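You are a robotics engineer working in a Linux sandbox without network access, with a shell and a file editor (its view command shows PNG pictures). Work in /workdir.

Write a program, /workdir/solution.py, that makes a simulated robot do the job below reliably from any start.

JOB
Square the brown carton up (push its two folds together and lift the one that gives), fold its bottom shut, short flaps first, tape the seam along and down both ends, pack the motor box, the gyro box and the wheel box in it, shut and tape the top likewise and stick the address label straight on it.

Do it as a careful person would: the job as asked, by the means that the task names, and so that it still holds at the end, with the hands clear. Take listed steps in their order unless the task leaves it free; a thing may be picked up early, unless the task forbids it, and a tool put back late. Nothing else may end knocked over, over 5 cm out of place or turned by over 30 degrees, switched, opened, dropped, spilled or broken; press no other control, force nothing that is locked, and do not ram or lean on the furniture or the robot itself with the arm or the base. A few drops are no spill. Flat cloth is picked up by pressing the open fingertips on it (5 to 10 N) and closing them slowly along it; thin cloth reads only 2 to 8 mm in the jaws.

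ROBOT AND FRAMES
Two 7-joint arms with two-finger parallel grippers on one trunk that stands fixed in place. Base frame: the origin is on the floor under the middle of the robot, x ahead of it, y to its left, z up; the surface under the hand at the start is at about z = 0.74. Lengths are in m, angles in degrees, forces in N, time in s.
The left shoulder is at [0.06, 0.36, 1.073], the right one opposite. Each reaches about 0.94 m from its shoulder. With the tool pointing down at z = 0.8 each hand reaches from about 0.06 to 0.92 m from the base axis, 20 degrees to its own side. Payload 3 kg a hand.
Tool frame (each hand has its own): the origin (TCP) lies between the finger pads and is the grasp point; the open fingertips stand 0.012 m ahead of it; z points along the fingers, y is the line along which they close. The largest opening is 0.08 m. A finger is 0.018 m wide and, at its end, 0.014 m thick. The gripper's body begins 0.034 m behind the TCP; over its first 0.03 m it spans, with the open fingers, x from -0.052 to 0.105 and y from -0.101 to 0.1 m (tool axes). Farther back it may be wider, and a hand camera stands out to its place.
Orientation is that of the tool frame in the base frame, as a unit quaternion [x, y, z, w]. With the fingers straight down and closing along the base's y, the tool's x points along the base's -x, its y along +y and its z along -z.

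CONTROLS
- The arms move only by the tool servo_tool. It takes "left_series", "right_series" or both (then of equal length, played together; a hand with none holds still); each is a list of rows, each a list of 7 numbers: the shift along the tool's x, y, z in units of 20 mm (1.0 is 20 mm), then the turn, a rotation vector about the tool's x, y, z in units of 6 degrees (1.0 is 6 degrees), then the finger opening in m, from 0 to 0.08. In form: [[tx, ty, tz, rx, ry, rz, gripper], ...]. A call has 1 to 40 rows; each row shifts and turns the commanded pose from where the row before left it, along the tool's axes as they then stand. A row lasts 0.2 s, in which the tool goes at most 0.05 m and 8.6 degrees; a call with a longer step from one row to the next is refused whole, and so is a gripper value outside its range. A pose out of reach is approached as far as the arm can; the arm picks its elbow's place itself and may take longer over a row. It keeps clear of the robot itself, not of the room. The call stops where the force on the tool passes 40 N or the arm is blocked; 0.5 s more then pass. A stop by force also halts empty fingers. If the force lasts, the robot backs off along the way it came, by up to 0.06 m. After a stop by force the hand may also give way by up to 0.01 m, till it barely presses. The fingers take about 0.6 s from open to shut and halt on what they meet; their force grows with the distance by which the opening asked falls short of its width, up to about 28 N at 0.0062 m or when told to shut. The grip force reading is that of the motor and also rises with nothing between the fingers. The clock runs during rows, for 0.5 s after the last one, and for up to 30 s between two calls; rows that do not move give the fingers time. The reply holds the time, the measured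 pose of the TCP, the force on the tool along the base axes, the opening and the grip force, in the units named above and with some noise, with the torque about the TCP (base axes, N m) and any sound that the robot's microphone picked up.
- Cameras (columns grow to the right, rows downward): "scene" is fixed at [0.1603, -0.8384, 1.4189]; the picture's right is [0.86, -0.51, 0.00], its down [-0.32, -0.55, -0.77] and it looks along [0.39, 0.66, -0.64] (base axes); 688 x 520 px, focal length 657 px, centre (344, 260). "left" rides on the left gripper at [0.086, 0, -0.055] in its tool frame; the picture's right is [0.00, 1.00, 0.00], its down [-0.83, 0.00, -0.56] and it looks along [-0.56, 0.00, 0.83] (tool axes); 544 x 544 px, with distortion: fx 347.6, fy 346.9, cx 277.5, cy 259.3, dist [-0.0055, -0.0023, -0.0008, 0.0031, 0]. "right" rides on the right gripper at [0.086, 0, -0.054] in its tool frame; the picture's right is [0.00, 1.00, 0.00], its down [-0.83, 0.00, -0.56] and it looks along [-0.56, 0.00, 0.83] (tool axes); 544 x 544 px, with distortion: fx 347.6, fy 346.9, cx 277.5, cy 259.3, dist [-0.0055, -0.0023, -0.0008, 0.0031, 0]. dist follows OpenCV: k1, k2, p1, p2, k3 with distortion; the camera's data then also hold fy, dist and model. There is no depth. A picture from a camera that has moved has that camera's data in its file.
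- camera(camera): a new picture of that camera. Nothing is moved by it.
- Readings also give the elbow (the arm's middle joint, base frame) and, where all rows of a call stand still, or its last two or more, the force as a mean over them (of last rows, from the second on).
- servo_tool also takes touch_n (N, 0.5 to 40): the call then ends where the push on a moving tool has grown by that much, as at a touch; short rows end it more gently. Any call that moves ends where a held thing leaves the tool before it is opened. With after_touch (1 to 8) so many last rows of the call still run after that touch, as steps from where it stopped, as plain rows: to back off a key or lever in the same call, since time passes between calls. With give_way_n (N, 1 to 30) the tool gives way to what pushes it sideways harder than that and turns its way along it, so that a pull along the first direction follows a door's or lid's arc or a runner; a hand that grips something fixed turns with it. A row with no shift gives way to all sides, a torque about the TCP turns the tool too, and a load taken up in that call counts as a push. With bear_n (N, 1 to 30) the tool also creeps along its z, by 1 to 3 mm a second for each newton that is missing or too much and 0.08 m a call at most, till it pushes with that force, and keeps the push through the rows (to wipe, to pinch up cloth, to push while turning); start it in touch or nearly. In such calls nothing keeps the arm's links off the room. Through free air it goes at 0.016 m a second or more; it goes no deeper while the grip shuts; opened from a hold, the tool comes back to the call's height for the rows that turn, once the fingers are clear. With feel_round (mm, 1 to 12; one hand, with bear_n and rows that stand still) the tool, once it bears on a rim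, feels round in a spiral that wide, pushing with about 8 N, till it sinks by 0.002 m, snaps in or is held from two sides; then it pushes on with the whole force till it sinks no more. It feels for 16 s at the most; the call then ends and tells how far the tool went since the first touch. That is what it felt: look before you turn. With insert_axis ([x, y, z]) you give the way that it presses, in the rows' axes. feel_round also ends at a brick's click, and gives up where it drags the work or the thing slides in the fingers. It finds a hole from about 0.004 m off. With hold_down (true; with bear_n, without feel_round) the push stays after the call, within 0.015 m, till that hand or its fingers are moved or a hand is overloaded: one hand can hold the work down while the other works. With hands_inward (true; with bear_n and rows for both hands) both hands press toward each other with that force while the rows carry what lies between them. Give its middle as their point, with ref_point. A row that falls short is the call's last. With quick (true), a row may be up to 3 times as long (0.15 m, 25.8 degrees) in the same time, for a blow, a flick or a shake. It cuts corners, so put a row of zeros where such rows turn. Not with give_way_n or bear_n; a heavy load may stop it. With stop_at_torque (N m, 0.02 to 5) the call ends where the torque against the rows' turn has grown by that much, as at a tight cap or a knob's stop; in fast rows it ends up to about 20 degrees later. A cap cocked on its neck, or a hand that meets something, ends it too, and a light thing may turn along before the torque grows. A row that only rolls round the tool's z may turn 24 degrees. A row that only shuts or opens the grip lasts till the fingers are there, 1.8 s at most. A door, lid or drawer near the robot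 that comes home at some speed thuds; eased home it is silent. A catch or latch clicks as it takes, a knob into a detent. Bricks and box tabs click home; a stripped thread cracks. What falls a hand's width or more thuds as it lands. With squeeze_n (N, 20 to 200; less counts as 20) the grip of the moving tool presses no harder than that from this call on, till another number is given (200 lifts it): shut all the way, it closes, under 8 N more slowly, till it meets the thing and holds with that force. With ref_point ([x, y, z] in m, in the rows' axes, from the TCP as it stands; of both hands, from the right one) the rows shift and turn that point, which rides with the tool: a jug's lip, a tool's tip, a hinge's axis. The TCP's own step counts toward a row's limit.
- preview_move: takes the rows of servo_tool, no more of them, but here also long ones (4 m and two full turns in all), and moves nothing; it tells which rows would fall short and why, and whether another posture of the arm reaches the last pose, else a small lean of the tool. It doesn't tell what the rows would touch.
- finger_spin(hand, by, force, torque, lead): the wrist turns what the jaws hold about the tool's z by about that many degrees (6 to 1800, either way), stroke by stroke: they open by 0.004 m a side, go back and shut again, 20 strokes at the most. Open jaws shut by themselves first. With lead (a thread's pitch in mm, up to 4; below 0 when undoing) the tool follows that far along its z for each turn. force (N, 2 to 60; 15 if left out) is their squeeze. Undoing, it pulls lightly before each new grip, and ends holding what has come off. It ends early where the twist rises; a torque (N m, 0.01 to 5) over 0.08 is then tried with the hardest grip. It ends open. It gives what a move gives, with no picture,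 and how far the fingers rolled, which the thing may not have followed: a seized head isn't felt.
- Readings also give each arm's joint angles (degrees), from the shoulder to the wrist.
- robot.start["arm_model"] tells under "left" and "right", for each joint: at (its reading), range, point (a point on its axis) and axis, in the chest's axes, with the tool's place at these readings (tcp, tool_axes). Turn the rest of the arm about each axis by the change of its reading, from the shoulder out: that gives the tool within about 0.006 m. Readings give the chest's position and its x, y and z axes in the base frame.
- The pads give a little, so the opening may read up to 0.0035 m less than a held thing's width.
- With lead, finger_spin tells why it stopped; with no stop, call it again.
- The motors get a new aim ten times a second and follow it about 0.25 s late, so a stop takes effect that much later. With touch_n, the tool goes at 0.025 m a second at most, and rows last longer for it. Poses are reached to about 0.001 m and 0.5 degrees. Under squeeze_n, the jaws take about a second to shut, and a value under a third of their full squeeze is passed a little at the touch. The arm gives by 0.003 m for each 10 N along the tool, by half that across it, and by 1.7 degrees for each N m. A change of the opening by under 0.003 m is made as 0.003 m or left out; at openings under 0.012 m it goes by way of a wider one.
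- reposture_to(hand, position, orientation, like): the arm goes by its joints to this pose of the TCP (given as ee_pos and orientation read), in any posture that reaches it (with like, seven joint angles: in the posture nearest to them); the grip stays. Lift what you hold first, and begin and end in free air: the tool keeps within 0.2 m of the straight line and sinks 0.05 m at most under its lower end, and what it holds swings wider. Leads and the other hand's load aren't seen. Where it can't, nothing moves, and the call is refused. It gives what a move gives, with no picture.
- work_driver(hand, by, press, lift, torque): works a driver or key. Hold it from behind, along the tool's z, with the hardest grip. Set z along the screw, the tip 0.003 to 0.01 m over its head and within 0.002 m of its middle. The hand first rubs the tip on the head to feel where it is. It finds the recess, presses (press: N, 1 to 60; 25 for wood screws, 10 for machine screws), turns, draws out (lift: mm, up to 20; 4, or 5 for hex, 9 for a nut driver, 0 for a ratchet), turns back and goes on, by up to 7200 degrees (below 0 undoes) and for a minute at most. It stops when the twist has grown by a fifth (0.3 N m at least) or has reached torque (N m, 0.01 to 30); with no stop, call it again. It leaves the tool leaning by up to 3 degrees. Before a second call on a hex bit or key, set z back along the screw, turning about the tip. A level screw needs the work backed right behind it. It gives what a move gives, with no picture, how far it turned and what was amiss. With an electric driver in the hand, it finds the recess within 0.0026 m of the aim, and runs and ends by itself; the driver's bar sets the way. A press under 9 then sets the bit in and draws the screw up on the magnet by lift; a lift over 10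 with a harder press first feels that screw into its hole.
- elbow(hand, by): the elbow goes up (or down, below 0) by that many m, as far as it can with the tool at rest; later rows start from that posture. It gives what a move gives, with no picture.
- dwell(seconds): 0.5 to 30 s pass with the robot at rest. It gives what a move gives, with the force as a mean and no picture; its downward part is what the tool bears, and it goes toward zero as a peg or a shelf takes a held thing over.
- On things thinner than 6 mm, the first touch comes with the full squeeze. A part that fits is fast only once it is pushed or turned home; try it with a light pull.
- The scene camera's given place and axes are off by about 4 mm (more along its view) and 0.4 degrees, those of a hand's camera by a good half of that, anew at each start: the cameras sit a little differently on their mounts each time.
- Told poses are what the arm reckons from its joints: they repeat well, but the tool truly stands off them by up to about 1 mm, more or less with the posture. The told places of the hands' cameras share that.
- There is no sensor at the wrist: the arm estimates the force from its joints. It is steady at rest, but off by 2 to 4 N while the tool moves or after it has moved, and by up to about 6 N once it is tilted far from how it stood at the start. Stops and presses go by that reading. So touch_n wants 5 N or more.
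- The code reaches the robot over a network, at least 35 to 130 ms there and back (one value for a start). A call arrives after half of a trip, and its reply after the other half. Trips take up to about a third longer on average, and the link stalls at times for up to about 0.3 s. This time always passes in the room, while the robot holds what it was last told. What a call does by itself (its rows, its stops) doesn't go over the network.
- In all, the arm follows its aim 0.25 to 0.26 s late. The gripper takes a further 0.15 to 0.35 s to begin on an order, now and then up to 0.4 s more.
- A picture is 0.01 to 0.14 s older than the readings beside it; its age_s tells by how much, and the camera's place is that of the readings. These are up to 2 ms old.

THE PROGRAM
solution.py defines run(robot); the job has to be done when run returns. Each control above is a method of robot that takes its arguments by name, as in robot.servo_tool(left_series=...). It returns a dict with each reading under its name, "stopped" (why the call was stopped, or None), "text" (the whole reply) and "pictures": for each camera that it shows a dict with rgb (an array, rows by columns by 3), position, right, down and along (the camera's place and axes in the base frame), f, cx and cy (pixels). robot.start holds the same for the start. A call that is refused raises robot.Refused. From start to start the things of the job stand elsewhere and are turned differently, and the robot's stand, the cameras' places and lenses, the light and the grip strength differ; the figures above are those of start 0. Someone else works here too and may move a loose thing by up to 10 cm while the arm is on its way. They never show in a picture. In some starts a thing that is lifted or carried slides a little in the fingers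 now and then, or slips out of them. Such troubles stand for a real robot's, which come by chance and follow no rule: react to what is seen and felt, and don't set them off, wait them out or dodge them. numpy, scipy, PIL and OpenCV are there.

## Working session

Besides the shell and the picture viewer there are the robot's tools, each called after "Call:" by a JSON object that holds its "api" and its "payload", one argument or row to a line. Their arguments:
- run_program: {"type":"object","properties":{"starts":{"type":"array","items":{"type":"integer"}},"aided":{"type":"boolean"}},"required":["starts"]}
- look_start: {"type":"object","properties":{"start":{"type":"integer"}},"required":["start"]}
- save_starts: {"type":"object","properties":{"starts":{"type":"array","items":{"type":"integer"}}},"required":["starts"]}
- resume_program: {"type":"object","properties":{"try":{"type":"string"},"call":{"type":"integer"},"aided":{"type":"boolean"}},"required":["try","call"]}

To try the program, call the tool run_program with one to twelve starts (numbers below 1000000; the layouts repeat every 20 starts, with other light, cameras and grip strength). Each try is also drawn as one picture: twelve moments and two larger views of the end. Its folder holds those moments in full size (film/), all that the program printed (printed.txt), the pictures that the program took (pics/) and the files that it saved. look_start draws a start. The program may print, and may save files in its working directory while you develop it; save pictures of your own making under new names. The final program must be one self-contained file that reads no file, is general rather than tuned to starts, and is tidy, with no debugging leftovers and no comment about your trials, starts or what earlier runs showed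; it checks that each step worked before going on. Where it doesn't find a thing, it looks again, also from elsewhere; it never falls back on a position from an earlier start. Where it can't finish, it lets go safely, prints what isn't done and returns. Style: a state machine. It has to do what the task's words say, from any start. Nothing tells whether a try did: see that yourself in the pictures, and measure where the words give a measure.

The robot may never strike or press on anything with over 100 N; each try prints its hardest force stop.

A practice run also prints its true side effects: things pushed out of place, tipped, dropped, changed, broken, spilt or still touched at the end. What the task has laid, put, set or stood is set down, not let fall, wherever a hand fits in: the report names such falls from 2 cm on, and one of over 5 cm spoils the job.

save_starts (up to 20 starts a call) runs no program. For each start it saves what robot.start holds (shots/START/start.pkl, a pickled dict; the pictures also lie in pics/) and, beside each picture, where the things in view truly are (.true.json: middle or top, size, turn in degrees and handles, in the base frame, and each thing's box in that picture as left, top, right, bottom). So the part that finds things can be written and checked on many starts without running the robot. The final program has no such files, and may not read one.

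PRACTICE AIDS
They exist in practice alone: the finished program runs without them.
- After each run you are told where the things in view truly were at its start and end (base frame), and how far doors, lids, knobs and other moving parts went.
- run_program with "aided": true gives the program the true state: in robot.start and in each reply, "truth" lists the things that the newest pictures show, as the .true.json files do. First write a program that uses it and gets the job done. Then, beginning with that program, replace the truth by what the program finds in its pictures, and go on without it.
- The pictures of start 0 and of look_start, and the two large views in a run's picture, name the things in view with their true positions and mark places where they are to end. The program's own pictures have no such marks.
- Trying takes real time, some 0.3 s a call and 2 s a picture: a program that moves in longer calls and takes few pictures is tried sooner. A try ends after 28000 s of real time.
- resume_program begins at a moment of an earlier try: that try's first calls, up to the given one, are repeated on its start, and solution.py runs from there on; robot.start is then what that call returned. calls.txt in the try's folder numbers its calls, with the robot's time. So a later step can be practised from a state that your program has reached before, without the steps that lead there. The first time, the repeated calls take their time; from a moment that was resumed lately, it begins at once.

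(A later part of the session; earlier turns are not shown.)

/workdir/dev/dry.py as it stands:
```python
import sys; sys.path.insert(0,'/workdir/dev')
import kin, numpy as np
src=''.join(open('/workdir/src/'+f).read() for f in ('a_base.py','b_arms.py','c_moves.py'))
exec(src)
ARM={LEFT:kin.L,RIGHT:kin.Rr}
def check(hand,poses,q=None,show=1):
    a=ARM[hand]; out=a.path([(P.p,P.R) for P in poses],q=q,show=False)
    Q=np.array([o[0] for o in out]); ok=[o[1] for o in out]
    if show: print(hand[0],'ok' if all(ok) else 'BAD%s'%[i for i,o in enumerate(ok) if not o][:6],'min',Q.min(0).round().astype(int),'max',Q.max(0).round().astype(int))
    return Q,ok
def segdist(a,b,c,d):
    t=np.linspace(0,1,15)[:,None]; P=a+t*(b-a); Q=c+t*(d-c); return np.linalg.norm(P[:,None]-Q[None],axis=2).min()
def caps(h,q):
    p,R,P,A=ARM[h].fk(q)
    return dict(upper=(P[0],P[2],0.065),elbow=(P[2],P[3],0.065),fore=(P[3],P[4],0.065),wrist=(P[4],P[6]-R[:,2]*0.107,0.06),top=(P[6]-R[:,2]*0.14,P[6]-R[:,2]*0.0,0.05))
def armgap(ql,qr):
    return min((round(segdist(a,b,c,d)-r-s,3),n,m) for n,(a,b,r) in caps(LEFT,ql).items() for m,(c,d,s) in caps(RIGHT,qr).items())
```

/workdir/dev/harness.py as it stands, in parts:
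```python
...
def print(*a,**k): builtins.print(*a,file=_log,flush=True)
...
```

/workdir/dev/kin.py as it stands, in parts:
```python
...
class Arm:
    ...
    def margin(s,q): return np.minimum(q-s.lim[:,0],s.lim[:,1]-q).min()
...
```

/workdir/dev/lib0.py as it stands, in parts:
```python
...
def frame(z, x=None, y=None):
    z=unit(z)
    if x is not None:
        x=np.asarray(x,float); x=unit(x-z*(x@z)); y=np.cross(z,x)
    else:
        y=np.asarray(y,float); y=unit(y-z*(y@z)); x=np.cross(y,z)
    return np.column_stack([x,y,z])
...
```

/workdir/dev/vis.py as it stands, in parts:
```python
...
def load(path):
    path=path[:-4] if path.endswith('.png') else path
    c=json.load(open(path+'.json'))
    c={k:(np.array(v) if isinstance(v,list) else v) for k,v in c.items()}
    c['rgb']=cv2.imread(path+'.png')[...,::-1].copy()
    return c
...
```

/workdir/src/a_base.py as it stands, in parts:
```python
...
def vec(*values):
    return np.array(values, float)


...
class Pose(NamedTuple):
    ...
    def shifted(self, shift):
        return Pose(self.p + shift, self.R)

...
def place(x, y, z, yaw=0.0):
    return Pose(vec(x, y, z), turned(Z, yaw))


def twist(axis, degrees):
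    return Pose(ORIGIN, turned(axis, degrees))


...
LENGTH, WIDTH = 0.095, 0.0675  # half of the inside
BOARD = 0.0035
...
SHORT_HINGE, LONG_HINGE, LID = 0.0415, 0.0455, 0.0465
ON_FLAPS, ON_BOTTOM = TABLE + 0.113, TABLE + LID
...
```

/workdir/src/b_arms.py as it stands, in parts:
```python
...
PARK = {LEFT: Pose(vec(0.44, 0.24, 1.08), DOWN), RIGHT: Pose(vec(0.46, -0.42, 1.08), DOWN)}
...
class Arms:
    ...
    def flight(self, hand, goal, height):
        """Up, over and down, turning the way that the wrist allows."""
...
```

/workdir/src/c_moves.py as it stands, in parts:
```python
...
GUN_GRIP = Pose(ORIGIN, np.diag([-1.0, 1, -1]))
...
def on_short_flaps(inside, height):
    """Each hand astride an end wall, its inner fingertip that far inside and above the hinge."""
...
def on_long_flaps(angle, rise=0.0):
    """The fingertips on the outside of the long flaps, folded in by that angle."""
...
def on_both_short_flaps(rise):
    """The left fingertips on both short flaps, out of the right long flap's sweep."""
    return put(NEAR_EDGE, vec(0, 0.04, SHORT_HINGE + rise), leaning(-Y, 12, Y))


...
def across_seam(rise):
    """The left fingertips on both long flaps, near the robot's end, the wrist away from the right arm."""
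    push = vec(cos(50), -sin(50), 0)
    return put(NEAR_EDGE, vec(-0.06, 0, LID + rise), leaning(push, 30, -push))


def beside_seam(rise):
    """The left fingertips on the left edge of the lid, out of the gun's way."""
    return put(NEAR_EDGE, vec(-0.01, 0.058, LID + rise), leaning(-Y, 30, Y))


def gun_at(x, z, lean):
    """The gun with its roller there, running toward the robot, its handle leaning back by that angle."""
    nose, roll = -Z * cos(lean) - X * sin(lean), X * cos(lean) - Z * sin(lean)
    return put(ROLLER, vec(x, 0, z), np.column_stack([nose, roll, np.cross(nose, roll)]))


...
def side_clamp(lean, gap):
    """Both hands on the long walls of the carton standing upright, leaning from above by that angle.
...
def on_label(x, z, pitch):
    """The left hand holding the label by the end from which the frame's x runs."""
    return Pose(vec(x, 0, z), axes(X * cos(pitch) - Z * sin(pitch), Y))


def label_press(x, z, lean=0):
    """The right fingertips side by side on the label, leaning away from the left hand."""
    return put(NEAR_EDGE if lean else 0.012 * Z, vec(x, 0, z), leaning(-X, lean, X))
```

View /workdir/tmp/m.png

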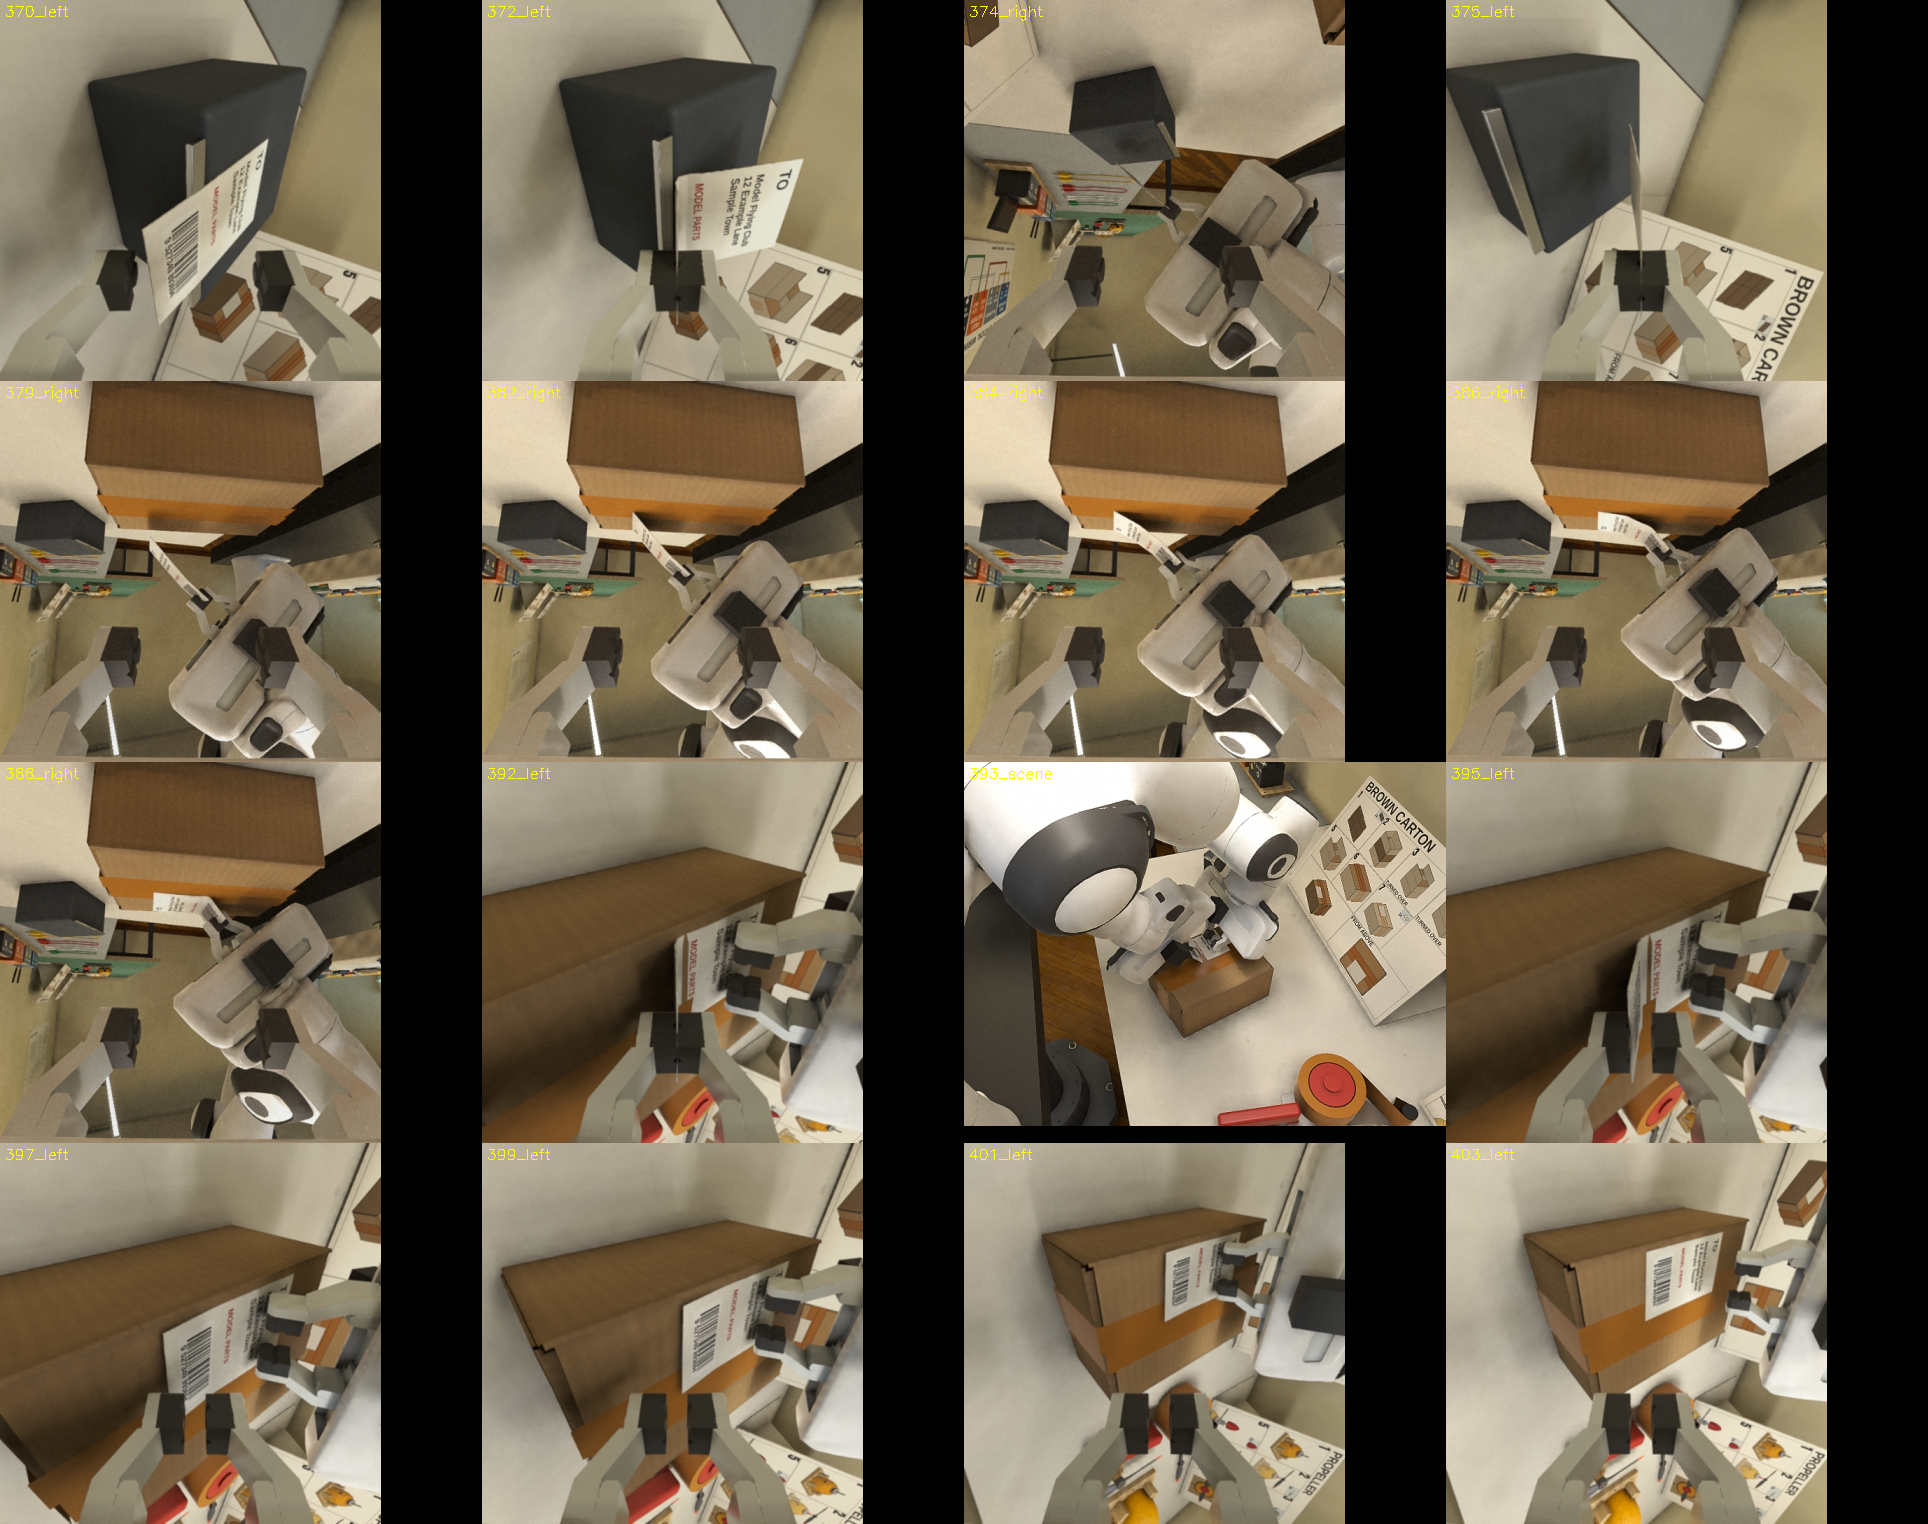

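```bash
cd /workdir; cat dev/maps.py; python3 - <<'E'
import json,glob
j=json.load(open('/workdir/shots/6/pics/000_scene.true.json'))
print(j.keys() if isinstance(j,dict) else type(j))
for k,v in j.items():
    if isinstance(v,list):
        for t in v: print(k,str(t)[:230])
    else: print(k,str(v)[:200])
E
python3 -c "import matplotlib; print(matplotlib.__version__)"; ls tmp
```

```text
import sys,pickle; sys.path.insert(0,'dev')
from vis import *
ims=[]
for s in range(20):
    d=pickle.load(open(f'shots/{s}/start.pkl','rb'))
    res=0.0025
    im=ortho(d['pictures']['scene'],(1.0,0.4,0.74),(0,-1,0),(-1,0,0),440,340,res)
    for y in np.arange(-0.6,0.41,0.2):
        u=int((0.4-y)/res); cv2.line(im,(u,0),(u,340),(0,200,255) if abs(y)>0.01 else (255,0,0),1)
    for x in np.arange(0.2,1.0,0.2):
        v=int((1-x)/res); cv2.line(im,(0,v),(440,v),(0,200,255),1); cv2.putText(im,'%.1f'%x,(0,v),0,0.4,(255,255,0),1)
    cv2.putText(im,str(s),(10,30),0,1,(255,255,0),2)
    ims.append(im)
save('tmp/m.png',np.vstack([np.hstack(ims[k*5:k*5+5]) for k in range(4)]))
dict_keys(['time_s', 'things'])
time_s 0.0
things {'name': 'brown carton', 'centre': [0.498, -0.112, 0.742], 'size': [0.19, 0.089, 0.004], 'yaw': -95.0, 'tilt': 0, 'foot_top_z': [0.74, 0.743]}
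things {'name': 'motor box', 'centre': [0.377, 0.095, 0.758], 'size': [0.068, 0.048, 0.036], 'yaw': -157.0, 'tilt': 0, 'foot_top_z': [0.74, 0.776], 'box': [199, 180, 238, 230]}
things {'name': 'brown carton inside', 'top': [0.46, -0.108, 0.811], 'size': [0.178, 0.123], 'yaw': -95.0}
things {'name': 'gyro box', 'centre': [0.496, 0.084, 0.753], 'size': [0.06, 0.042, 0.026], 'yaw': 31.0, 'tilt': 0, 'foot_top_z': [0.74, 0.766], 'box': [277, 177, 321, 217]}
things {'name': 'wheel box', 'centre': [0.512, 0.195, 0.755], 'size': [0.086, 0.045, 0.03], 'yaw': -133.0, 'tilt': 0, 'foot_top_z': [0.74, 0.77], 'box': [269, 138, 301, 172]}
things {'name': 'address label', 'centre': [0.63, 0.109, 0.815], 'size': [0.06, 0.09, 0.0], 'yaw': -59.0, 'tilt': 0, 'foot_top_z': [0.814, 0.816]}
things {'name': 'label feeder', 'centre': [0.663, 0.128, 0.777], 'size': [0.12, 0.118, 0.075], 'yaw': -59.0, 'tilt': 0, 'foot_top_z': [0.74, 0.815], 'box': [399, 111, 437, 178]}
things {'name': 'brown carton back wall', 'centre': [0.486, -0.246, 0.75], 'moves': 'turns', 'axis': [-1.0, 0.09, 0.0], 'pivot': [0.477, -0.34, 0.748], 'now': 178.0, 'shut_open': [90.0, 0.0], 'box': [308, 302, 406, 439]}
things {'name': 'brown carton right wall', 'centre': [0.483, -0.274, 0.744], 'moves': 'turns', 'axis': [-1.0, 0.09, 0.0], 'pivot': [0.489, -0.206, 0.743], 'now': 2.0, 'shut_open': [90.0, 0.0], 'box': [336, 426, 402, 439]}
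things {'name': 'brown carton back bottom flap', 'centre': [0.407, -0.238, 0.75], 'handles': [[0.378, -0.267, 0.75]], 'moves': 'turns', 'axis': [-0.09, -1.0, 0.0], 'pivot': [0.441, -0.242, 0.75], 'now': 0.0, 'shut_open': [90.0, 0.0], 'bo
things {'name': 'brown carton right bottom flap', 'centre': [0.408, -0.266, 0.744], 'handles': [[0.384, -0.243, 0.743]], 'moves': 'turns', 'axis': [0.09, 1.0, -0.03], 'pivot': [0.442, -0.27, 0.744], 'now': -0.0, 'shut_open': [90.0, 0.0],
things {'name': 'brown carton back top flap', 'centre': [0.564, -0.253, 0.75], 'handles': [[0.59, -0.256, 0.75]], 'moves': 'turns', 'axis': [0.09, 1.0, 0.0], 'pivot': [0.53, -0.25, 0.75], 'now': 0.0, 'shut_open': [90.0, 0.0], 'box': [371
things {'name': 'brown carton right top flap', 'centre': [0.558, -0.28, 0.744], 'handles': [[0.584, -0.283, 0.744]], 'moves': 'turns', 'axis': [-0.09, -1.0, 0.03], 'pivot': [0.524, -0.277, 0.744], 'now': -0.0, 'shut_open': [90.0, 0.0], '
things {'name': 'brown carton front bottom flap', 'centre': [0.42, -0.104, 0.742], 'handles': [[0.396, -0.071, 0.742]], 'moves': 'turns', 'axis': [0.09, 1.0, 0.0], 'pivot': [0.454, -0.107, 0.742], 'now': 0.0, 'shut_open': [90.0, 0.0], 'b
things {'name': 'brown carton left wall', 'centre': [0.501, -0.084, 0.748], 'moves': 'turns', 'axis': [-1.0, 0.09, 0.0], 'pivot': [0.495, -0.151, 0.749], 'now': 2.0, 'shut_open': [90.0, 0.0], 'box': [296, 238, 368, 312]}
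things {'name': 'brown carton front top flap', 'centre': [0.577, -0.119, 0.742], 'handles': [[0.603, -0.121, 0.742]], 'moves': 'turns', 'axis': [-0.09, -1.0, 0.0], 'pivot': [0.543, -0.116, 0.742], 'now': 0.0, 'shut_open': [90.0, 0.0], 'b
f_job_keep.py
g0.png
g1.png
g2.png
g3.png
k1.py
k2.py
m.png
m2.png
t1.pyTraceback (most recent call last):
  File "<string>", line 1, in <module>
    import matplotlib; print(matplotlib.__version__)
    ^^^^^^^^^^^^^^^^^
ModuleNotFoundError: No module named 'matplotlib'
```

```bash
cd /workdir; cat > dev/lay.py <<'E'
import json,glob,numpy as np
def truth(s):
    T={}
    for f in sorted(glob.glob('/workdir/shots/%d/pics/*.true.json'%s)):
        for t in json.load(open(f))['things']:
            if 'centre' in t: T[t['name'].replace('brown carton','C').strip()]=t
    return T
if __name__=='__main__':
    for s in range(20):
        T=truth(s); f=lambda n:('%5.2f %5.2f %4.0f'%(*T[n]['centre'][:2],T[n]['yaw']) if n in T else '       -        ')
        print('%2d'%s,'|'.join(f(n) for n in('C','motor box','gyro box','wheel box','label feeder','red tape gun','carton leaflet')),[n for n in T if not n.startswith('C') and n not in('motor box','gyro box','wheel box','label feeder','red tape gun','carton leaflet','address label')][:3])
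E
python3 dev/lay.py; python3 dev/maps.py
```

```text
 0  0.48 -0.25 -110| 0.32 -0.07  129| 0.34  0.02  149| 0.50 -0.04   80| 0.61 -0.05  -88|       -        |       -         []
 1  0.47 -0.27   -1| 0.33 -0.06    0| 0.29  0.06 -123| 0.47 -0.01 -122| 0.63 -0.07  -91| 0.54 -0.55   10|       -         []
 2  0.54 -0.10  -80| 0.45  0.09   33| 0.46  0.21   88| 0.64  0.14  132|       -        | 0.57 -0.39   18|       -         []
 3  0.41 -0.20 -111| 0.35 -0.01    5| 0.35  0.10  -38| 0.46  0.07   69| 0.59 -0.02 -116| 0.44 -0.50   -7|       -         ['new propeller']
 4  0.57 -0.23    3| 0.53  0.11  100| 0.77  0.15   80| 0.55 -0.04  -82| 0.78  0.01 -113| 0.67 -0.45   16|       -         []
 5  0.52 -0.07  -90| 0.42  0.07   76| 0.39  0.20   51| 0.55  0.21 -134| 0.69  0.13  -90| 0.55 -0.43    2| 0.92 -0.16  -90 []
 6  0.50 -0.11  -95| 0.38  0.10 -157| 0.50  0.08   31| 0.51  0.20 -133| 0.66  0.13  -59|       -        |       -         []
 7        -        | 0.40  0.09 -112| 0.40  0.19  -49| 0.52  0.19    9| 0.65  0.17  -90| 0.51 -0.44    9|       -         []
 8  0.57 -0.17  -94| 0.57 -0.02 -176| 0.45  0.09  -58| 0.55  0.07  148| 0.72  0.06  -82|       -        |       -         []
 9  0.39 -0.06  -82| 0.33  0.18  -30| 0.38  0.26  171| 0.46  0.13   27| 0.61  0.17 -115| 0.54 -0.34    1| 0.81 -0.07  -90 ['new propeller']
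10  0.54 -0.15 -100| 0.33 -0.04    9| 0.33  0.06  173| 0.42  0.14  -86| 0.61  0.08  -78| 0.49 -0.45   12| 0.78 -0.23  -90 []
11        -        | 0.58 -0.06 -111| 0.32  0.13  126| 0.47  0.16  139| 0.58  0.08  -90| 0.45 -0.48    2|       -         []
12        -        | 0.37  0.03  130| 0.38  0.15  137| 0.48  0.04 -137| 0.66  0.04  -94| 0.55 -0.48   -9| 0.88 -0.26  -91 []
13  0.52 -0.19 -117| 0.32 -0.08 -124| 0.31  0.07   11| 0.47  0.07  -70| 0.62  0.04 -103|       -        |       -         []
14  0.45 -0.05 -111| 0.43  0.25 -165| 0.34  0.24   61| 0.36  0.14  167| 0.59  0.21  -53| 0.47 -0.36   -7| 0.79 -0.15  -86 []
15        -        | 0.34  0.06   18| 0.36  0.18   96| 0.46  0.17 -121| 0.60  0.13  -72| 0.45 -0.43   -7| 0.79 -0.20  -81 []
16  0.47 -0.19   -1| 0.39  0.09  152| 0.47  0.18  -90| 0.51  0.01   76| 0.65  0.09 -107| 0.53 -0.42   -6|       -         []
17  0.57 -0.14  -89| 0.39 -0.06  -91| 0.47  0.01   58| 0.56  0.10   12| 0.73  0.04 -107| 0.55 -0.43  -11|       -         []
18  0.50 -0.19 -116| 0.34  0.01  -91| 0.35 -0.08   95| 0.43  0.06  -95| 0.67  0.01  -68| 0.56 -0.51   -2|       -         ['new propeller']
19  0.49 -0.16  -22| 0.37  0.04   42| 0.39  0.21   41| 0.51  0.18 -134| 0.59  0.04 -109| 0.55 -0.42   18|       -         []
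```

View /workdir/tmp/m.png

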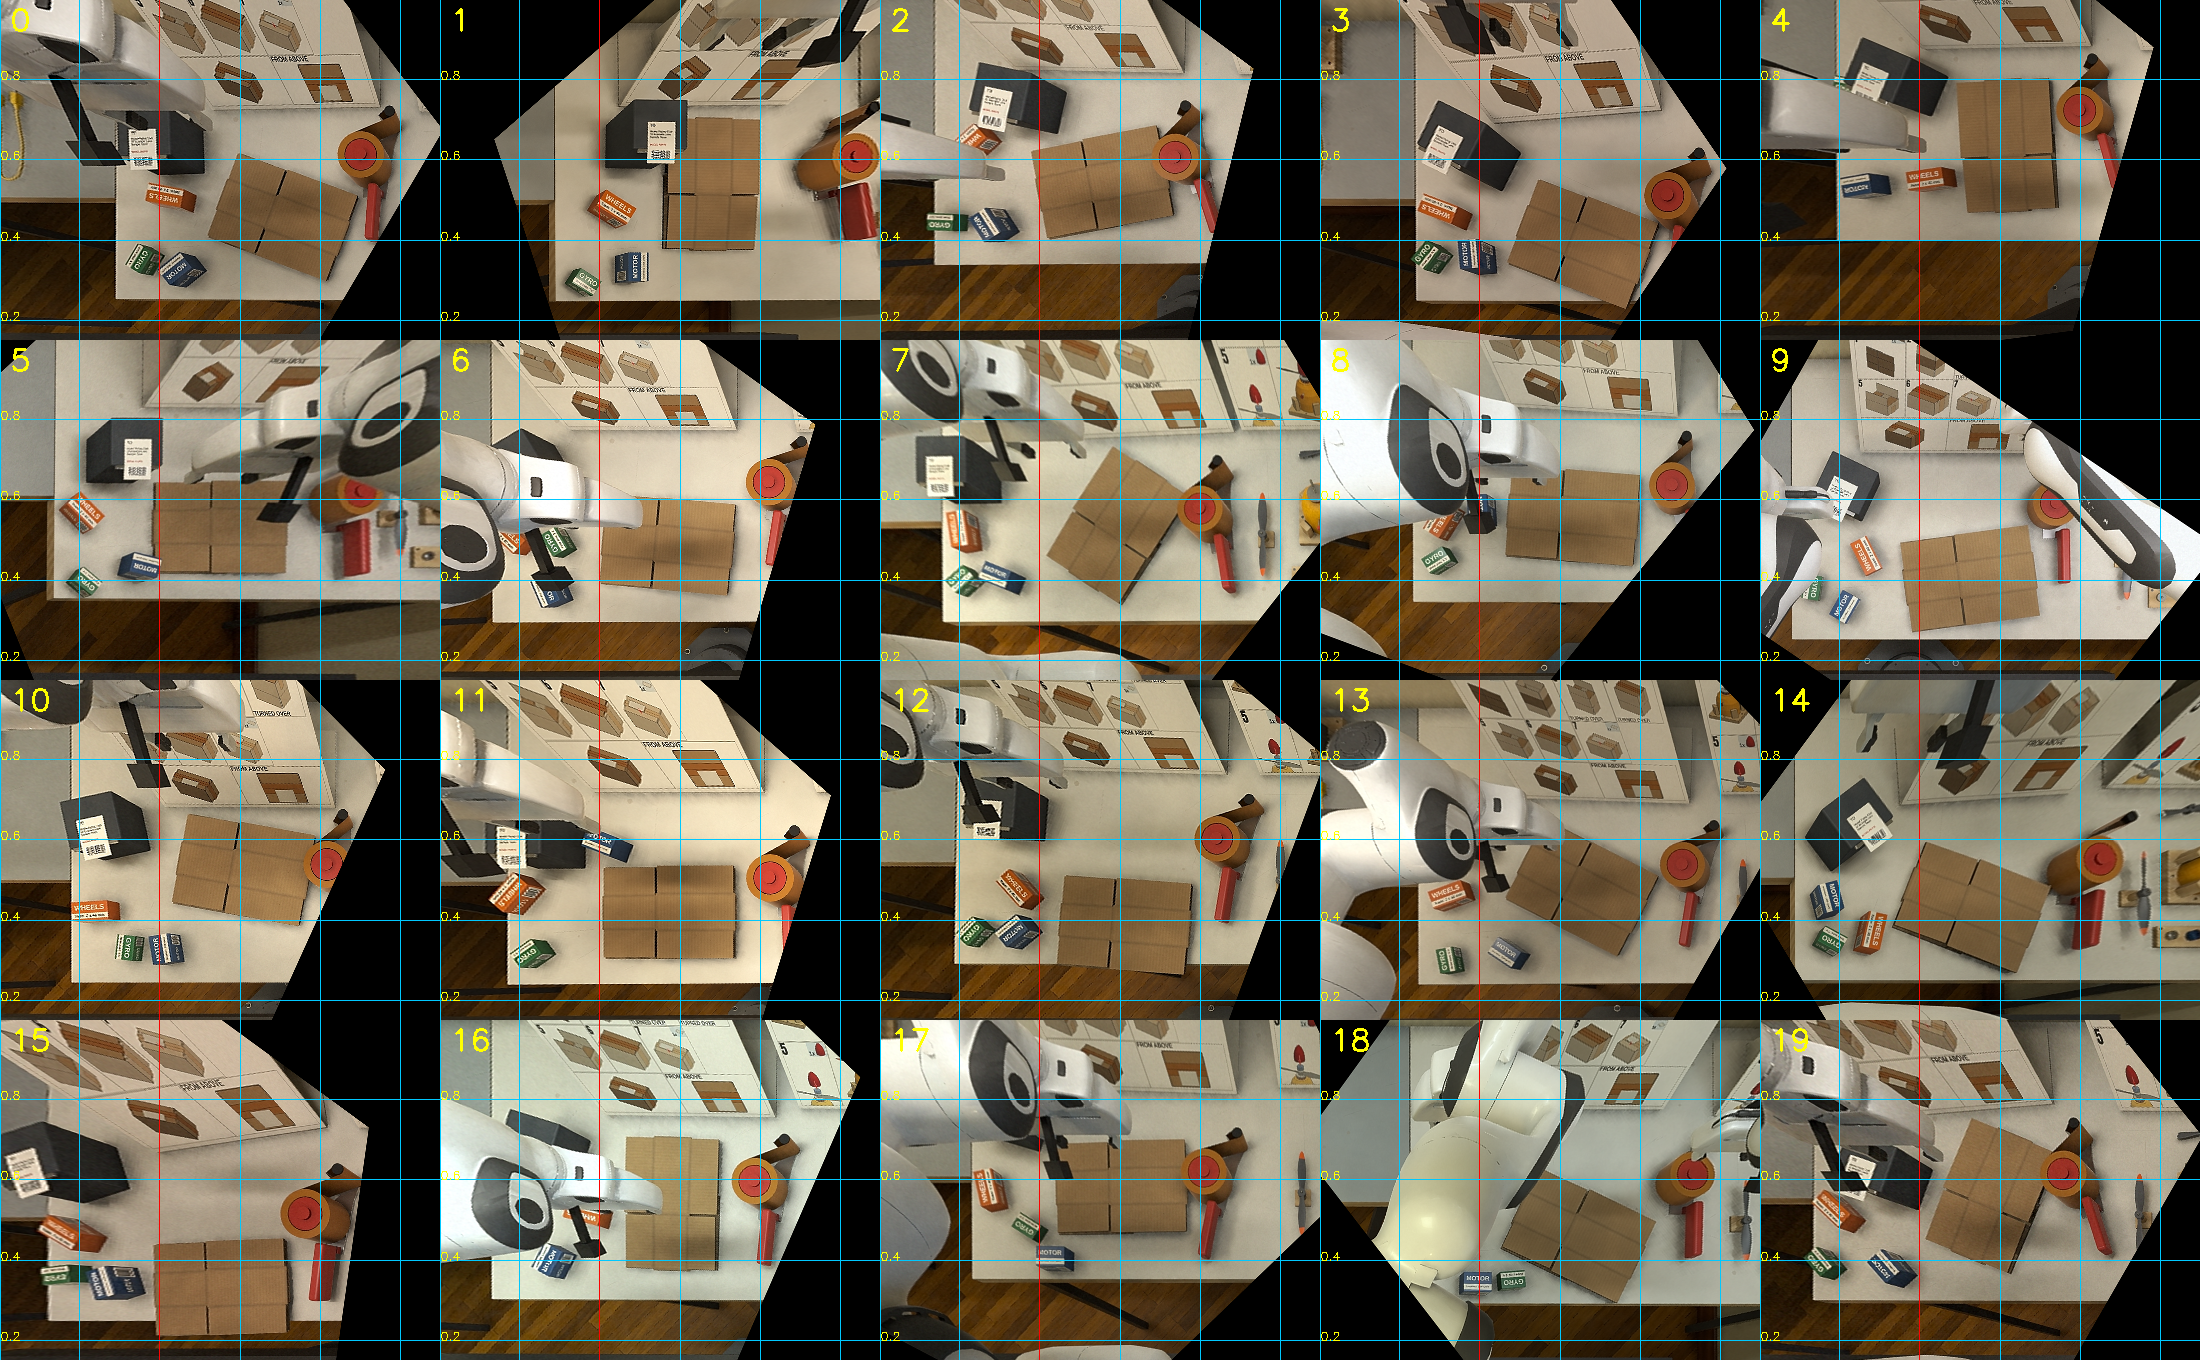

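```bash
cd /workdir; cat dev/kin.py; cat tmp/k2.py | head -50; ls runs/*/pics | wc -l
```

```text
import pickle,numpy as np,math
from scipy.spatial.transform import Rotation as Rot
np.set_printoptions(suppress=True,precision=3,linewidth=200)
_M=pickle.load(open('/workdir/shots/0/start.pkl','rb'))['arm_model']
CH=np.array([0,0,1.073])
def V(*a): return np.array(a,float)
def unit(v): v=np.asarray(v,float); return v/np.linalg.norm(v)
def rod(a,t):
    K=np.array([[0,-a[2],a[1]],[a[2],0,-a[0]],[-a[1],a[0],0]]); return np.eye(3)+math.sin(t)*K+(1-math.cos(t))*K@K
def rot(a,d): return rod(unit(a),math.radians(d))
def frame(z, x=None, y=None):
    z=unit(z)
    if x is not None:
        x=np.asarray(x,float); x=unit(x-z*(x@z)); y=np.cross(z,x)
    else:
        y=np.asarray(y,float); y=unit(y-z*(y@z)); x=np.cross(y,z)
    return np.column_stack([x,y,z])
X,Y,Z=np.eye(3); DOWN=frame(-Z,x=-X)
class Arm:
    def __init__(s,h):
        m=_M[h]; s.at=np.array(m['at']); s.lim=np.array(m['range']); s.P=np.array(m['point'])+CH; s.A=np.array([unit(a) for a in m['axis']])
        s.tcp=np.array(m['tcp'])+CH; s.R=Rot.from_matrix(np.array(m['tool_axes']).T).as_matrix(); s.h=h
        s.home=V(10,0,0,130,0,55,10)
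    def fk(s,q):
        R=np.eye(3); t=np.zeros(3); P=[];A=[]
        for i in range(7):
            P.append(R@s.P[i]+t); A.append(R@s.A[i])
            r=rod(s.A[i],math.radians(q[i]-s.at[i])); t=R@(s.P[i]-r@s.P[i])+t; R=R@r
        return R@s.tcp+t,R@s.R,np.array(P),np.array(A)
    def ik(s,p,R,q,n=60,bias=0.0):
        q=np.array(q,float)
        for it in range(n):
            pp,RR,P,A=s.fk(q); e=np.r_[p-pp,0.2*Rot.from_matrix(R@RR.T).as_rotvec()]
            if np.linalg.norm(e)<2e-4 and (bias==0 or it>25): return q,True
            J=np.vstack([np.cross(A,pp-P).T,0.2*A.T]); Ji=J.T@np.linalg.inv(J@J.T+1e-4*np.eye(6))
            dq=np.degrees(Ji@e)
            if bias:
                mid=s.lim.mean(1); half=(s.lim[:,1]-s.lim[:,0])/2; u=(q-mid)/half
                dq+=(np.eye(7)-Ji@J)@(-bias*(u**5*60+ (q-s.home)/half*np.array([1,.3,2,.3,.3,.3,0])*3)) *(it<22)
            dq*=min(1,15/max(1e-9,abs(dq).max())); q=np.clip(q+dq,s.lim[:,0]+1,s.lim[:,1]-1)
        return q,np.linalg.norm(e)<1e-3
    def margin(s,q): return np.minimum(q-s.lim[:,0],s.lim[:,1]-q).min()
    def path(s,poses,q=None,bias=1.0,show=True):
        q=s.home if q is None else q; out=[]; p0,R0=s.fk(q)[:2]
        for p,R in poses:
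            w=Rot.from_matrix(R0.T@R).as_rotvec(); n=int(max(np.linalg.norm(p-p0)/0.04,np.degrees(np.linalg.norm(w))/10))+1; good=True
            for k in range(1,n+1):
                q,ok=s.ik(p0+(p-p0)*k/n,R0@Rot.from_rotvec(w*k/n).as_matrix(),q,bias=bias); good&=ok
            p0,R0=p,R; out.append((q,ok))
            if show:
                P=s.fk(q)[2]; print(s.h[0],'ok ' if good else ('end' if ok else 'BAD'),np.round(q).astype(int),'m%3d'%s.margin(q),'elb',P[3].round(2),'wr',P[4].round(2))
        return out
    def capsules(s,q):
        p,R,P,A=s.fk(q)
        return [(P[0],P[2],0.065),(P[2],P[3],0.065),(P[3],P[4],0.065),(P[4],P[6]-R[:,2]*0.107,0.06),(P[6]-R[:,2]*0.14,P[6]-R[:,2]*0.03,0.05)]
L=Arm('left'); Rr=Arm('right')
import sys; sys.path.insert(0,'dev')
from kin import *
for cx,cy in((0.5,-0.12),(0.62,-0.25)):
 for gam in (55,):
  for cam in (1,-1):
    print('c',cx,cy,'gam',gam,'camera','outside' if cam>0 else 'inside')
    for A,inw in((Rr,Y),(L,-Y)):
        poses=[]
        for sw,z in((45,1.0),(45,0.85),(0,0.9),(-45,0.85)):
            d=X*math.sin(math.radians(sw))-Z*math.cos(math.radians(sw)); g=math.radians(gam)
            R=frame(inw*math.sin(g)+d*math.cos(g),x=cam*(d*math.sin(g)-inw*math.cos(g)))
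            poses.append((V(cx,cy,z)-inw*0.11,R))
        A.path(poses)
1275
```

```bash
cd /workdir; cat > tmp/k3.py <<'E'
exec(open('/workdir/dev/dry.py').read())
import itertools,pickle
from multiprocessing import Pool
QP={LEFT:np.array([17,-27,0,144,0,62,17.]),RIGHT:np.array([-9,-25,0,143,0,62,-9.])}
def fly(hand,a,b,q,height=1.04):
    A=object.__new__(Arms); A.aim={hand:a}; A.reading={hand+'_joint angles':q}
    legs=A.flight(hand,b,height); return legs[0]+legs[1][::2]+legs[1][-1:]+legs[2]
def seq(beats,frame,height=1.04):
    out={}
    for hand in beats[0]:
        poses=[frame@b[hand] for b in beats]
        pre=fly(hand,PARK[hand],poses[0],QP[hand],height)
        Q,ok=check(hand,pre+poses,QP[hand],show=0); n=len(pre)
        out[hand]=(Q[n:],all(ok),min(ARM[hand].margin(q) for q in Q[n:]))
    m=min(v[2] if v[1] else -9 for v in out.values())
    g=min(armgap(a,b)[0] for a,b in zip(out[LEFT][0],out[RIGHT][0])) if len(out)==2 else 0.099
    return int(m),int(1000*min(g,0.099))
end,top=LENGTH+BOARD,LID
def tests(B):
    r={}
    for nm,z in(('b',ON_FLAPS),('t',ON_BOTTOM)):
        C=B.shifted(z*Z)
        r['short'+nm]=seq([on_short_flaps(-0.018,0.1),on_short_flaps(-0.016,0.042),on_short_flaps(0.03,0.042),on_short_flaps(0.02,-0.03 if nm=='b' else -0.007)],C)
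        r['long'+nm]=seq([on_long_flaps(-20 if nm=='b' else -60,0.08)]+[on_long_flaps(a) for a in(-20,30,92)],C)
        g=lambda *s:gun_at(*s)@GUN_GRIP
        r['tape'+nm]=seq([{LEFT:across_seam(0),RIGHT:g(end-0.02,top+0.07,0).shifted(-0.18*Y)}]+[{LEFT:across_seam(0),RIGHT:g(*s)} for s in((end+0.03,top+0.06,10),(end+0.02,top-0.056,15),(end,top+0.01,20),(end-0.075,top+0.007,20))]+
           [{LEFT:beside_seam(0),RIGHT:g(*s)} for s in((end-0.075,top+0.007,20),(-0.03,top,-10),(-end+0.02,top,-40),(-end-0.012,top,-55),(-end-0.008,top-0.056,-55),(-end-0.03,top-0.056,-35))],C,1.1)
    C=B.shifted(ON_BOTTOM*Z)
    r['both']=seq([{LEFT:on_both_short_flaps(0),RIGHT:on_long_flaps(a)[RIGHT]} for a in(-60,0,55)],C)
    r['label']=seq([{LEFT:on_label(-0.011,0.09,42),RIGHT:label_press(0.06,0.05,35)},{LEFT:on_label(-0.03,0.02,52),RIGHT:label_press(0.03,0,35)},{LEFT:on_label(-0.12,0.09,52),RIGHT:label_press(0.03,0,35)}],C@place(0,0.0355,LID))
    hi=Pose(vec(0,0,0.96),np.eye(3)); fl=twist(Y,180); w=lambda F,b:{h:F@p for h,p in b.items()}
    r['flip']=seq([w(place(0,0,0.953)@fl,side_clamp(-45,0.04)),w(place(0,0,0.853)@fl,side_clamp(-45,0)),w(hi@fl,side_clamp(-45,0)),w(hi@fl,side_clamp(-1,0))]+[w(hi@twist(Y,a),side_clamp(-1,0)) for a in(-135,-90,-45,0)]+[w(hi,side_clamp(30,0)),w(place(0,0,0.786),side_clamp(30,0))],B)
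    return r
def one(k): return k,tests(place(k[0],k[1],0,k[2]))
if __name__=='__main__':
    ks=list(itertools.product((0.45,0.49,0.54,0.6),(-0.05,-0.14,-0.23,-0.32),(0,12,24)))
    R=dict(Pool(2).map(one,ks)); pickle.dump(R,open('/workdir/tmp/k3.pkl','wb'))
    print(' '*16,*['%-8s'%n for n in R[ks[0]]])
    for k in ks: print('%.2f %.2f %3d  '%k,*['%3d/%-4d'%v for v in R[k].values()])
E
time python3 tmp/k3.py
```

```text
                 shortb   longb    tapeb    shortt   longt    tapet    both     label    flip    
0.45 -0.05   0    18/99    26/45    -9/99    19/99    24/45    -9/99    26/39    24/78    22/99  
0.45 -0.05  12    26/99    23/45    -9/99    27/99    19/45    -9/99    32/39    31/78    20/99  
0.45 -0.05  24    34/77    20/45    -9/99    34/91    16/45     2/99    36/39    40/72    14/99  
0.45 -0.14   0    34/99    23/45    -9/99    35/99    22/45    -9/99    23/39    39/78    21/99  
0.45 -0.14  12    42/85    28/45    -9/99    42/98    28/45    -9/99    28/39    48/78    29/99  
0.45 -0.14  24    50/55    30/45     4/99    50/79    24/45     4/99    33/39    53/66     9/99  
0.45 -0.23   0    49/88    22/45    -9/99    48/99    22/45    -9/99    22/39    53/78    23/99  
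0.45 -0.23  12    52/63    25/45    -9/99    51/85    26/45    -9/99    26/35    54/44    21/99  
0.45 -0.23  24    55/29    29/45    12/99    53/48    29/40    12/99    30/29    53/9      1/99  
0.45 -0.32   0    48/63    22/45    -9/99    47/71    23/42    -9/99    23/34    49/28    28/99  
0.45 -0.32  12    51/30    26/45    11/92    49/35    26/37    11/99    27/27    49/-7    16/99  
0.45 -0.32  24    50/10    29/36    24/54    46/17    29/33    24/77    30/21    44/-22   -9/99  
0.49 -0.05   0    22/99    33/45    -9/99    22/99    30/45    -9/99    32/39    28/78    29/99  
0.49 -0.05  12    29/99    29/45    -9/99    30/99    25/45    -9/99    39/39    34/78    26/99  
0.49 -0.05  24    37/60    25/45     6/99    37/79    20/45     8/99    42/39    43/62    21/99  
0.49 -0.14   0    37/99    30/45    -9/99    38/99    29/45    -9/99    30/39    42/78    28/99  
0.49 -0.14  12    45/77    35/45    -9/99    45/91    33/45    -9/99    36/39    50/78    33/99  
0.49 -0.14  24    53/36    35/45     9/99    51/65    29/45    11/99    40/39    50/66    13/99  
0.49 -0.23   0    48/82    29/45    -9/99    48/95    29/45    -9/99    29/39    57/78    30/99  
0.49 -0.23  12    55/50    33/45     4/99    52/76    33/45     5/99    33/38    53/64    26/99  
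0.49 -0.23  24    61/9     37/45    17/81    56/50    37/43    18/99    37/31    50/29     5/99  
0.49 -0.32   0    55/52    29/45     2/99    50/78    30/45     3/99    30/36    51/54    35/99  
0.49 -0.32  12    52/16    33/45    15/87    48/54    34/41    16/99    34/29    47/20    21/99  
0.49 -0.32  24    48/-1    37/37    29/40    43/38    37/37    29/67    38/24    41/4     -9/99  
0.54 -0.05   0    27/99    42/45     1/99    27/99    39/45     3/99    41/39    33/78    38/99  
0.54 -0.05  12    34/87    36/45     4/99    35/95    32/45     7/99    49/39    39/60    35/99  
0.54 -0.05  24    42/32    32/45    15/99    42/46    27/45    17/99    50/39    40/23    28/99  
0.54 -0.14   0    42/98    39/45    -9/99    42/99    38/45    -9/99    39/39    47/78    37/99  
0.54 -0.14  12    48/61    45/45     5/99    47/79    41/45     7/99    45/39    48/65    38/99  
0.54 -0.14  24    54/7     42/45    18/94    51/34    36/45    19/99    49/39    45/36    18/99  
0.54 -0.23   0    49/74    38/45    -9/99    48/87    38/45     1/99    38/39    52/78    39/99  
0.54 -0.23  12    55/27    42/45    11/99    53/56    43/45    13/99    43/39    49/59    32/99  
0.54 -0.23  24    58/-20   46/45    25/55    53/17    46/45    26/68    47/35    47/35    10/99  
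0.54 -0.32   0    52/36    39/45     7/99    47/64    39/45     9/99    39/39    47/70    43/99  
0.54 -0.32  12    49/-9    43/45    21/67    44/29    43/45    22/85    41/34    42/45    28/99  
0.54 -0.32  24    43/-31   47/40    -9/10    39/13    46/41    -9/28    42/28    35/22     5/99  
0.60 -0.05   0    32/99    53/45    10/99    32/99    50/45    12/99    52/39    -9/37    49/99  
0.60 -0.05  12    -9/53    47/45    15/99    -9/72    43/45    17/99    61/39    -9/-6    45/99  
0.60 -0.05  24    -9/-1    42/45    -9/99    -9/7     37/45    -9/99    57/39    -9/-69   33/99  
0.60 -0.14   0    42/88    51/45     6/99    42/95    50/45     8/99    50/39    41/54    49/99  
0.60 -0.14  12    42/36    56/45    15/99    41/45    51/45    17/99    57/39    38/14    46/99  
0.60 -0.14  24    -9/-32   52/45    -9/43    -9/-22   46/45    -9/-101  58/39    37/-19   24/99  
0.60 -0.23   0    49/56    50/45     8/99    48/72    50/45    10/99    45/39    44/49    46/99  
0.60 -0.23  12    51/-5    55/45    20/91    46/18    51/45    22/94    47/39    42/19    41/99  
0.60 -0.23  24    46/-66   58/45    -9/37    44/-36   51/45    -9/-13   48/39    41/-7    17/99  
0.60 -0.32   0    47/12    42/45    15/99    43/35    36/45    17/99    -9/42    40/35    38/99  
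0.60 -0.32  12    43/-44   44/45    -9/46    38/-15   38/45    -9/45    -9/39    34/9     39/99  
0.60 -0.32  24    36/-93   45/44    -9/-30   31/-42   38/45    -9/-31   -9/32    -9/-21   12/99  
real	1m42.885s
user	3m14.256s
sys	0m0.142s
```

```bash
cd /workdir; cat > tmp/k4.py <<'E'
exec(open('/workdir/tmp/k3.py').read().split('def tests')[0])
g=lambda *s:gun_at(*s)@GUN_GRIP
for B in (place(0.52,-0.17,ON_BOTTOM,14),place(0.47,-0.17,ON_BOTTOM,14),place(0.47,-0.17,ON_BOTTOM,24),place(0.5,-0.08,ON_BOTTOM,24)):
    poses=[B@g(end-0.02,top+0.07,0).shifted(-0.18*Y)]+[B@g(*s) for s in((end+0.02,top-0.056,15),(end-0.075,top+0.007,20),(-0.03,top,-10),(-end+0.02,top,-40),(-end-0.012,top,-55),(-end-0.008,top-0.056,-55),(-end-0.03,top-0.056,-35))]
    pre=fly(RIGHT,PARK[RIGHT],poses[0],QP[RIGHT],1.1)
    Q,ok=check(RIGHT,pre+poses,QP[RIGHT],show=0)
    for q,o,p in zip(Q[len(pre):],ok[len(pre):],poses): print(o,q.round().astype(int),p.p.round(2),'wr',ARM[RIGHT].fk(q)[2][4].round(2),'elb',ARM[RIGHT].fk(q)[2][3].round(2))
    print()
print(ARM[RIGHT].lim)
E
python3 tmp/k4.py
```

```text
True [-18  35   2  87  72 115  54] [ 0.67 -0.32  1.1 ] wr [ 0.65 -0.54  1.15] elb [ 0.3  -0.43  1.28]
True [-4 52  8 80 77 95 64] [ 0.71 -0.12  0.96] wr [ 0.7  -0.34  1.01] elb [ 0.36 -0.37  1.21]
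True [ -4  33   5 103  78  97  64] [ 0.64 -0.14  1.01] wr [ 0.63 -0.36  1.07] elb [ 0.3  -0.37  1.29]
True [ -5  11   1 133  75 100  24] [ 0.49 -0.18  1.03] wr [ 0.49 -0.39  1.1 ] elb [ 0.2  -0.37  1.37]
True [ -5  -3  -7 157  67 101 -16] [ 0.35 -0.21  1.  ] wr [ 0.36 -0.42  1.08] elb [ 0.13 -0.38  1.39]
True [-10  -5  -7 166  60  99 -39] [ 0.28 -0.23  0.97] wr [ 0.3  -0.44  1.06] elb [ 0.11 -0.38  1.39]
True [ -5  10 -11 162  61  96 -49] [ 0.28 -0.23  0.92] wr [ 0.32 -0.43  1.  ] elb [ 0.19 -0.39  1.37]
True [ -3   3 -10 160  64  98 -20] [ 0.31 -0.22  0.95] wr [ 0.34 -0.43  1.04] elb [ 0.16 -0.38  1.38]

True [-16  27  -1 100  70 115  49] [ 0.62 -0.32  1.1 ] wr [ 0.61 -0.53  1.16] elb [ 0.27 -0.42  1.32]
True [-4 43  8 94 77 94 58] [ 0.66 -0.12  0.96] wr [ 0.66 -0.34  1.02] elb [ 0.34 -0.37  1.25]
True [ -3  26   4 114  78  97  59] [ 0.59 -0.14  1.01] wr [ 0.58 -0.36  1.08] elb [ 0.27 -0.37  1.32]
True [ -2   5  -2 142  75 100  22] [ 0.44 -0.18  1.03] wr [ 0.44 -0.39  1.1 ] elb [ 0.17 -0.37  1.38]
True [ -9 -10  -5 165  64 101 -17] [ 0.3  -0.21  1.  ] wr [ 0.31 -0.42  1.08] elb [ 0.08 -0.37  1.4 ]
False [-23 -11   2 173  56 100 -41] [ 0.23 -0.23  0.97] wr [ 0.26 -0.44  1.06] elb [ 0.08 -0.36  1.4 ]
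True [-10   6  -8 170  58  93 -51] [ 0.23 -0.23  0.92] wr [ 0.28 -0.43  1.  ] elb [ 0.17 -0.39  1.38]
True [ -8  -2  -8 168  61  97 -22] [ 0.26 -0.22  0.95] wr [ 0.29 -0.43  1.04] elb [ 0.13 -0.38  1.39]

True [-15  36   2  86  67 121  53] [ 0.65 -0.29  1.1 ] wr [ 0.67 -0.51  1.15] elb [ 0.3  -0.42  1.28]
True [  2  48   5  86  74 101  60] [ 0.65 -0.09  0.96] wr [ 0.68 -0.3   1.02] elb [ 0.35 -0.35  1.22]
True [  2  30   1 107  74 104  61] [ 0.58 -0.12  1.01] wr [ 0.61 -0.33  1.08] elb [ 0.29 -0.35  1.3 ]
True [ -2  10  -2 135  67 106  22] [ 0.44 -0.18  1.03] wr [ 0.48 -0.39  1.1 ] elb [ 0.19 -0.37  1.37]
True [ -7  -2  -8 156  53 106 -19] [ 0.31 -0.24  1.  ] wr [ 0.36 -0.44  1.08] elb [ 0.13 -0.38  1.39]
True [-14  -3 -10 164  44 104 -42] [ 0.24 -0.27  0.97] wr [ 0.31 -0.47  1.06] elb [ 0.12 -0.39  1.39]
True [ -7  11 -14 160  46  98 -50] [ 0.24 -0.27  0.92] wr [ 0.32 -0.46  1.  ] elb [ 0.19 -0.4   1.37]
True [ -5   4 -13 159  49 102 -23] [ 0.28 -0.26  0.95] wr [ 0.34 -0.45  1.04] elb [ 0.16 -0.39  1.38]

True [ -9  39   5  82  72 113  57] [ 0.68 -0.2   1.1 ] wr [ 0.69 -0.42  1.15] elb [ 0.32 -0.39  1.27]
True [ 7 56  9 73 77 95 67] [0.68 0.   0.96] wr [ 0.7  -0.22  1.01] elb [ 0.36 -0.31  1.18]
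True [ 5 37  8 97 78 96 66] [ 0.61 -0.03  1.01] wr [ 0.64 -0.25  1.07] elb [ 0.31 -0.33  1.28]
True [  2  14   5 129  76  99  26] [ 0.47 -0.09  1.03] wr [ 0.51 -0.3   1.1 ] elb [ 0.22 -0.35  1.36]
True [  3   0  -2 153  69 100 -15] [ 0.34 -0.15  1.  ] wr [ 0.39 -0.36  1.08] elb [ 0.14 -0.36  1.39]
True [  0  -2  -4 163  63  99 -38] [ 0.27 -0.18  0.97] wr [ 0.33 -0.38  1.06] elb [ 0.13 -0.37  1.39]
True [  4  11  -6 159  64  95 -47] [ 0.27 -0.18  0.92] wr [ 0.35 -0.37  1.  ] elb [ 0.2  -0.36  1.37]
True [  5   5  -6 157  66  98 -19] [ 0.31 -0.17  0.95] wr [ 0.37 -0.37  1.04] elb [ 0.17 -0.36  1.38]

[[-164.  164.]
 [ -99.   99.]
 [-164.  164.]
 [   6.  174.]
 [-164.  164.]
 [ -33.  179.]
 [-209.  119.]]
```

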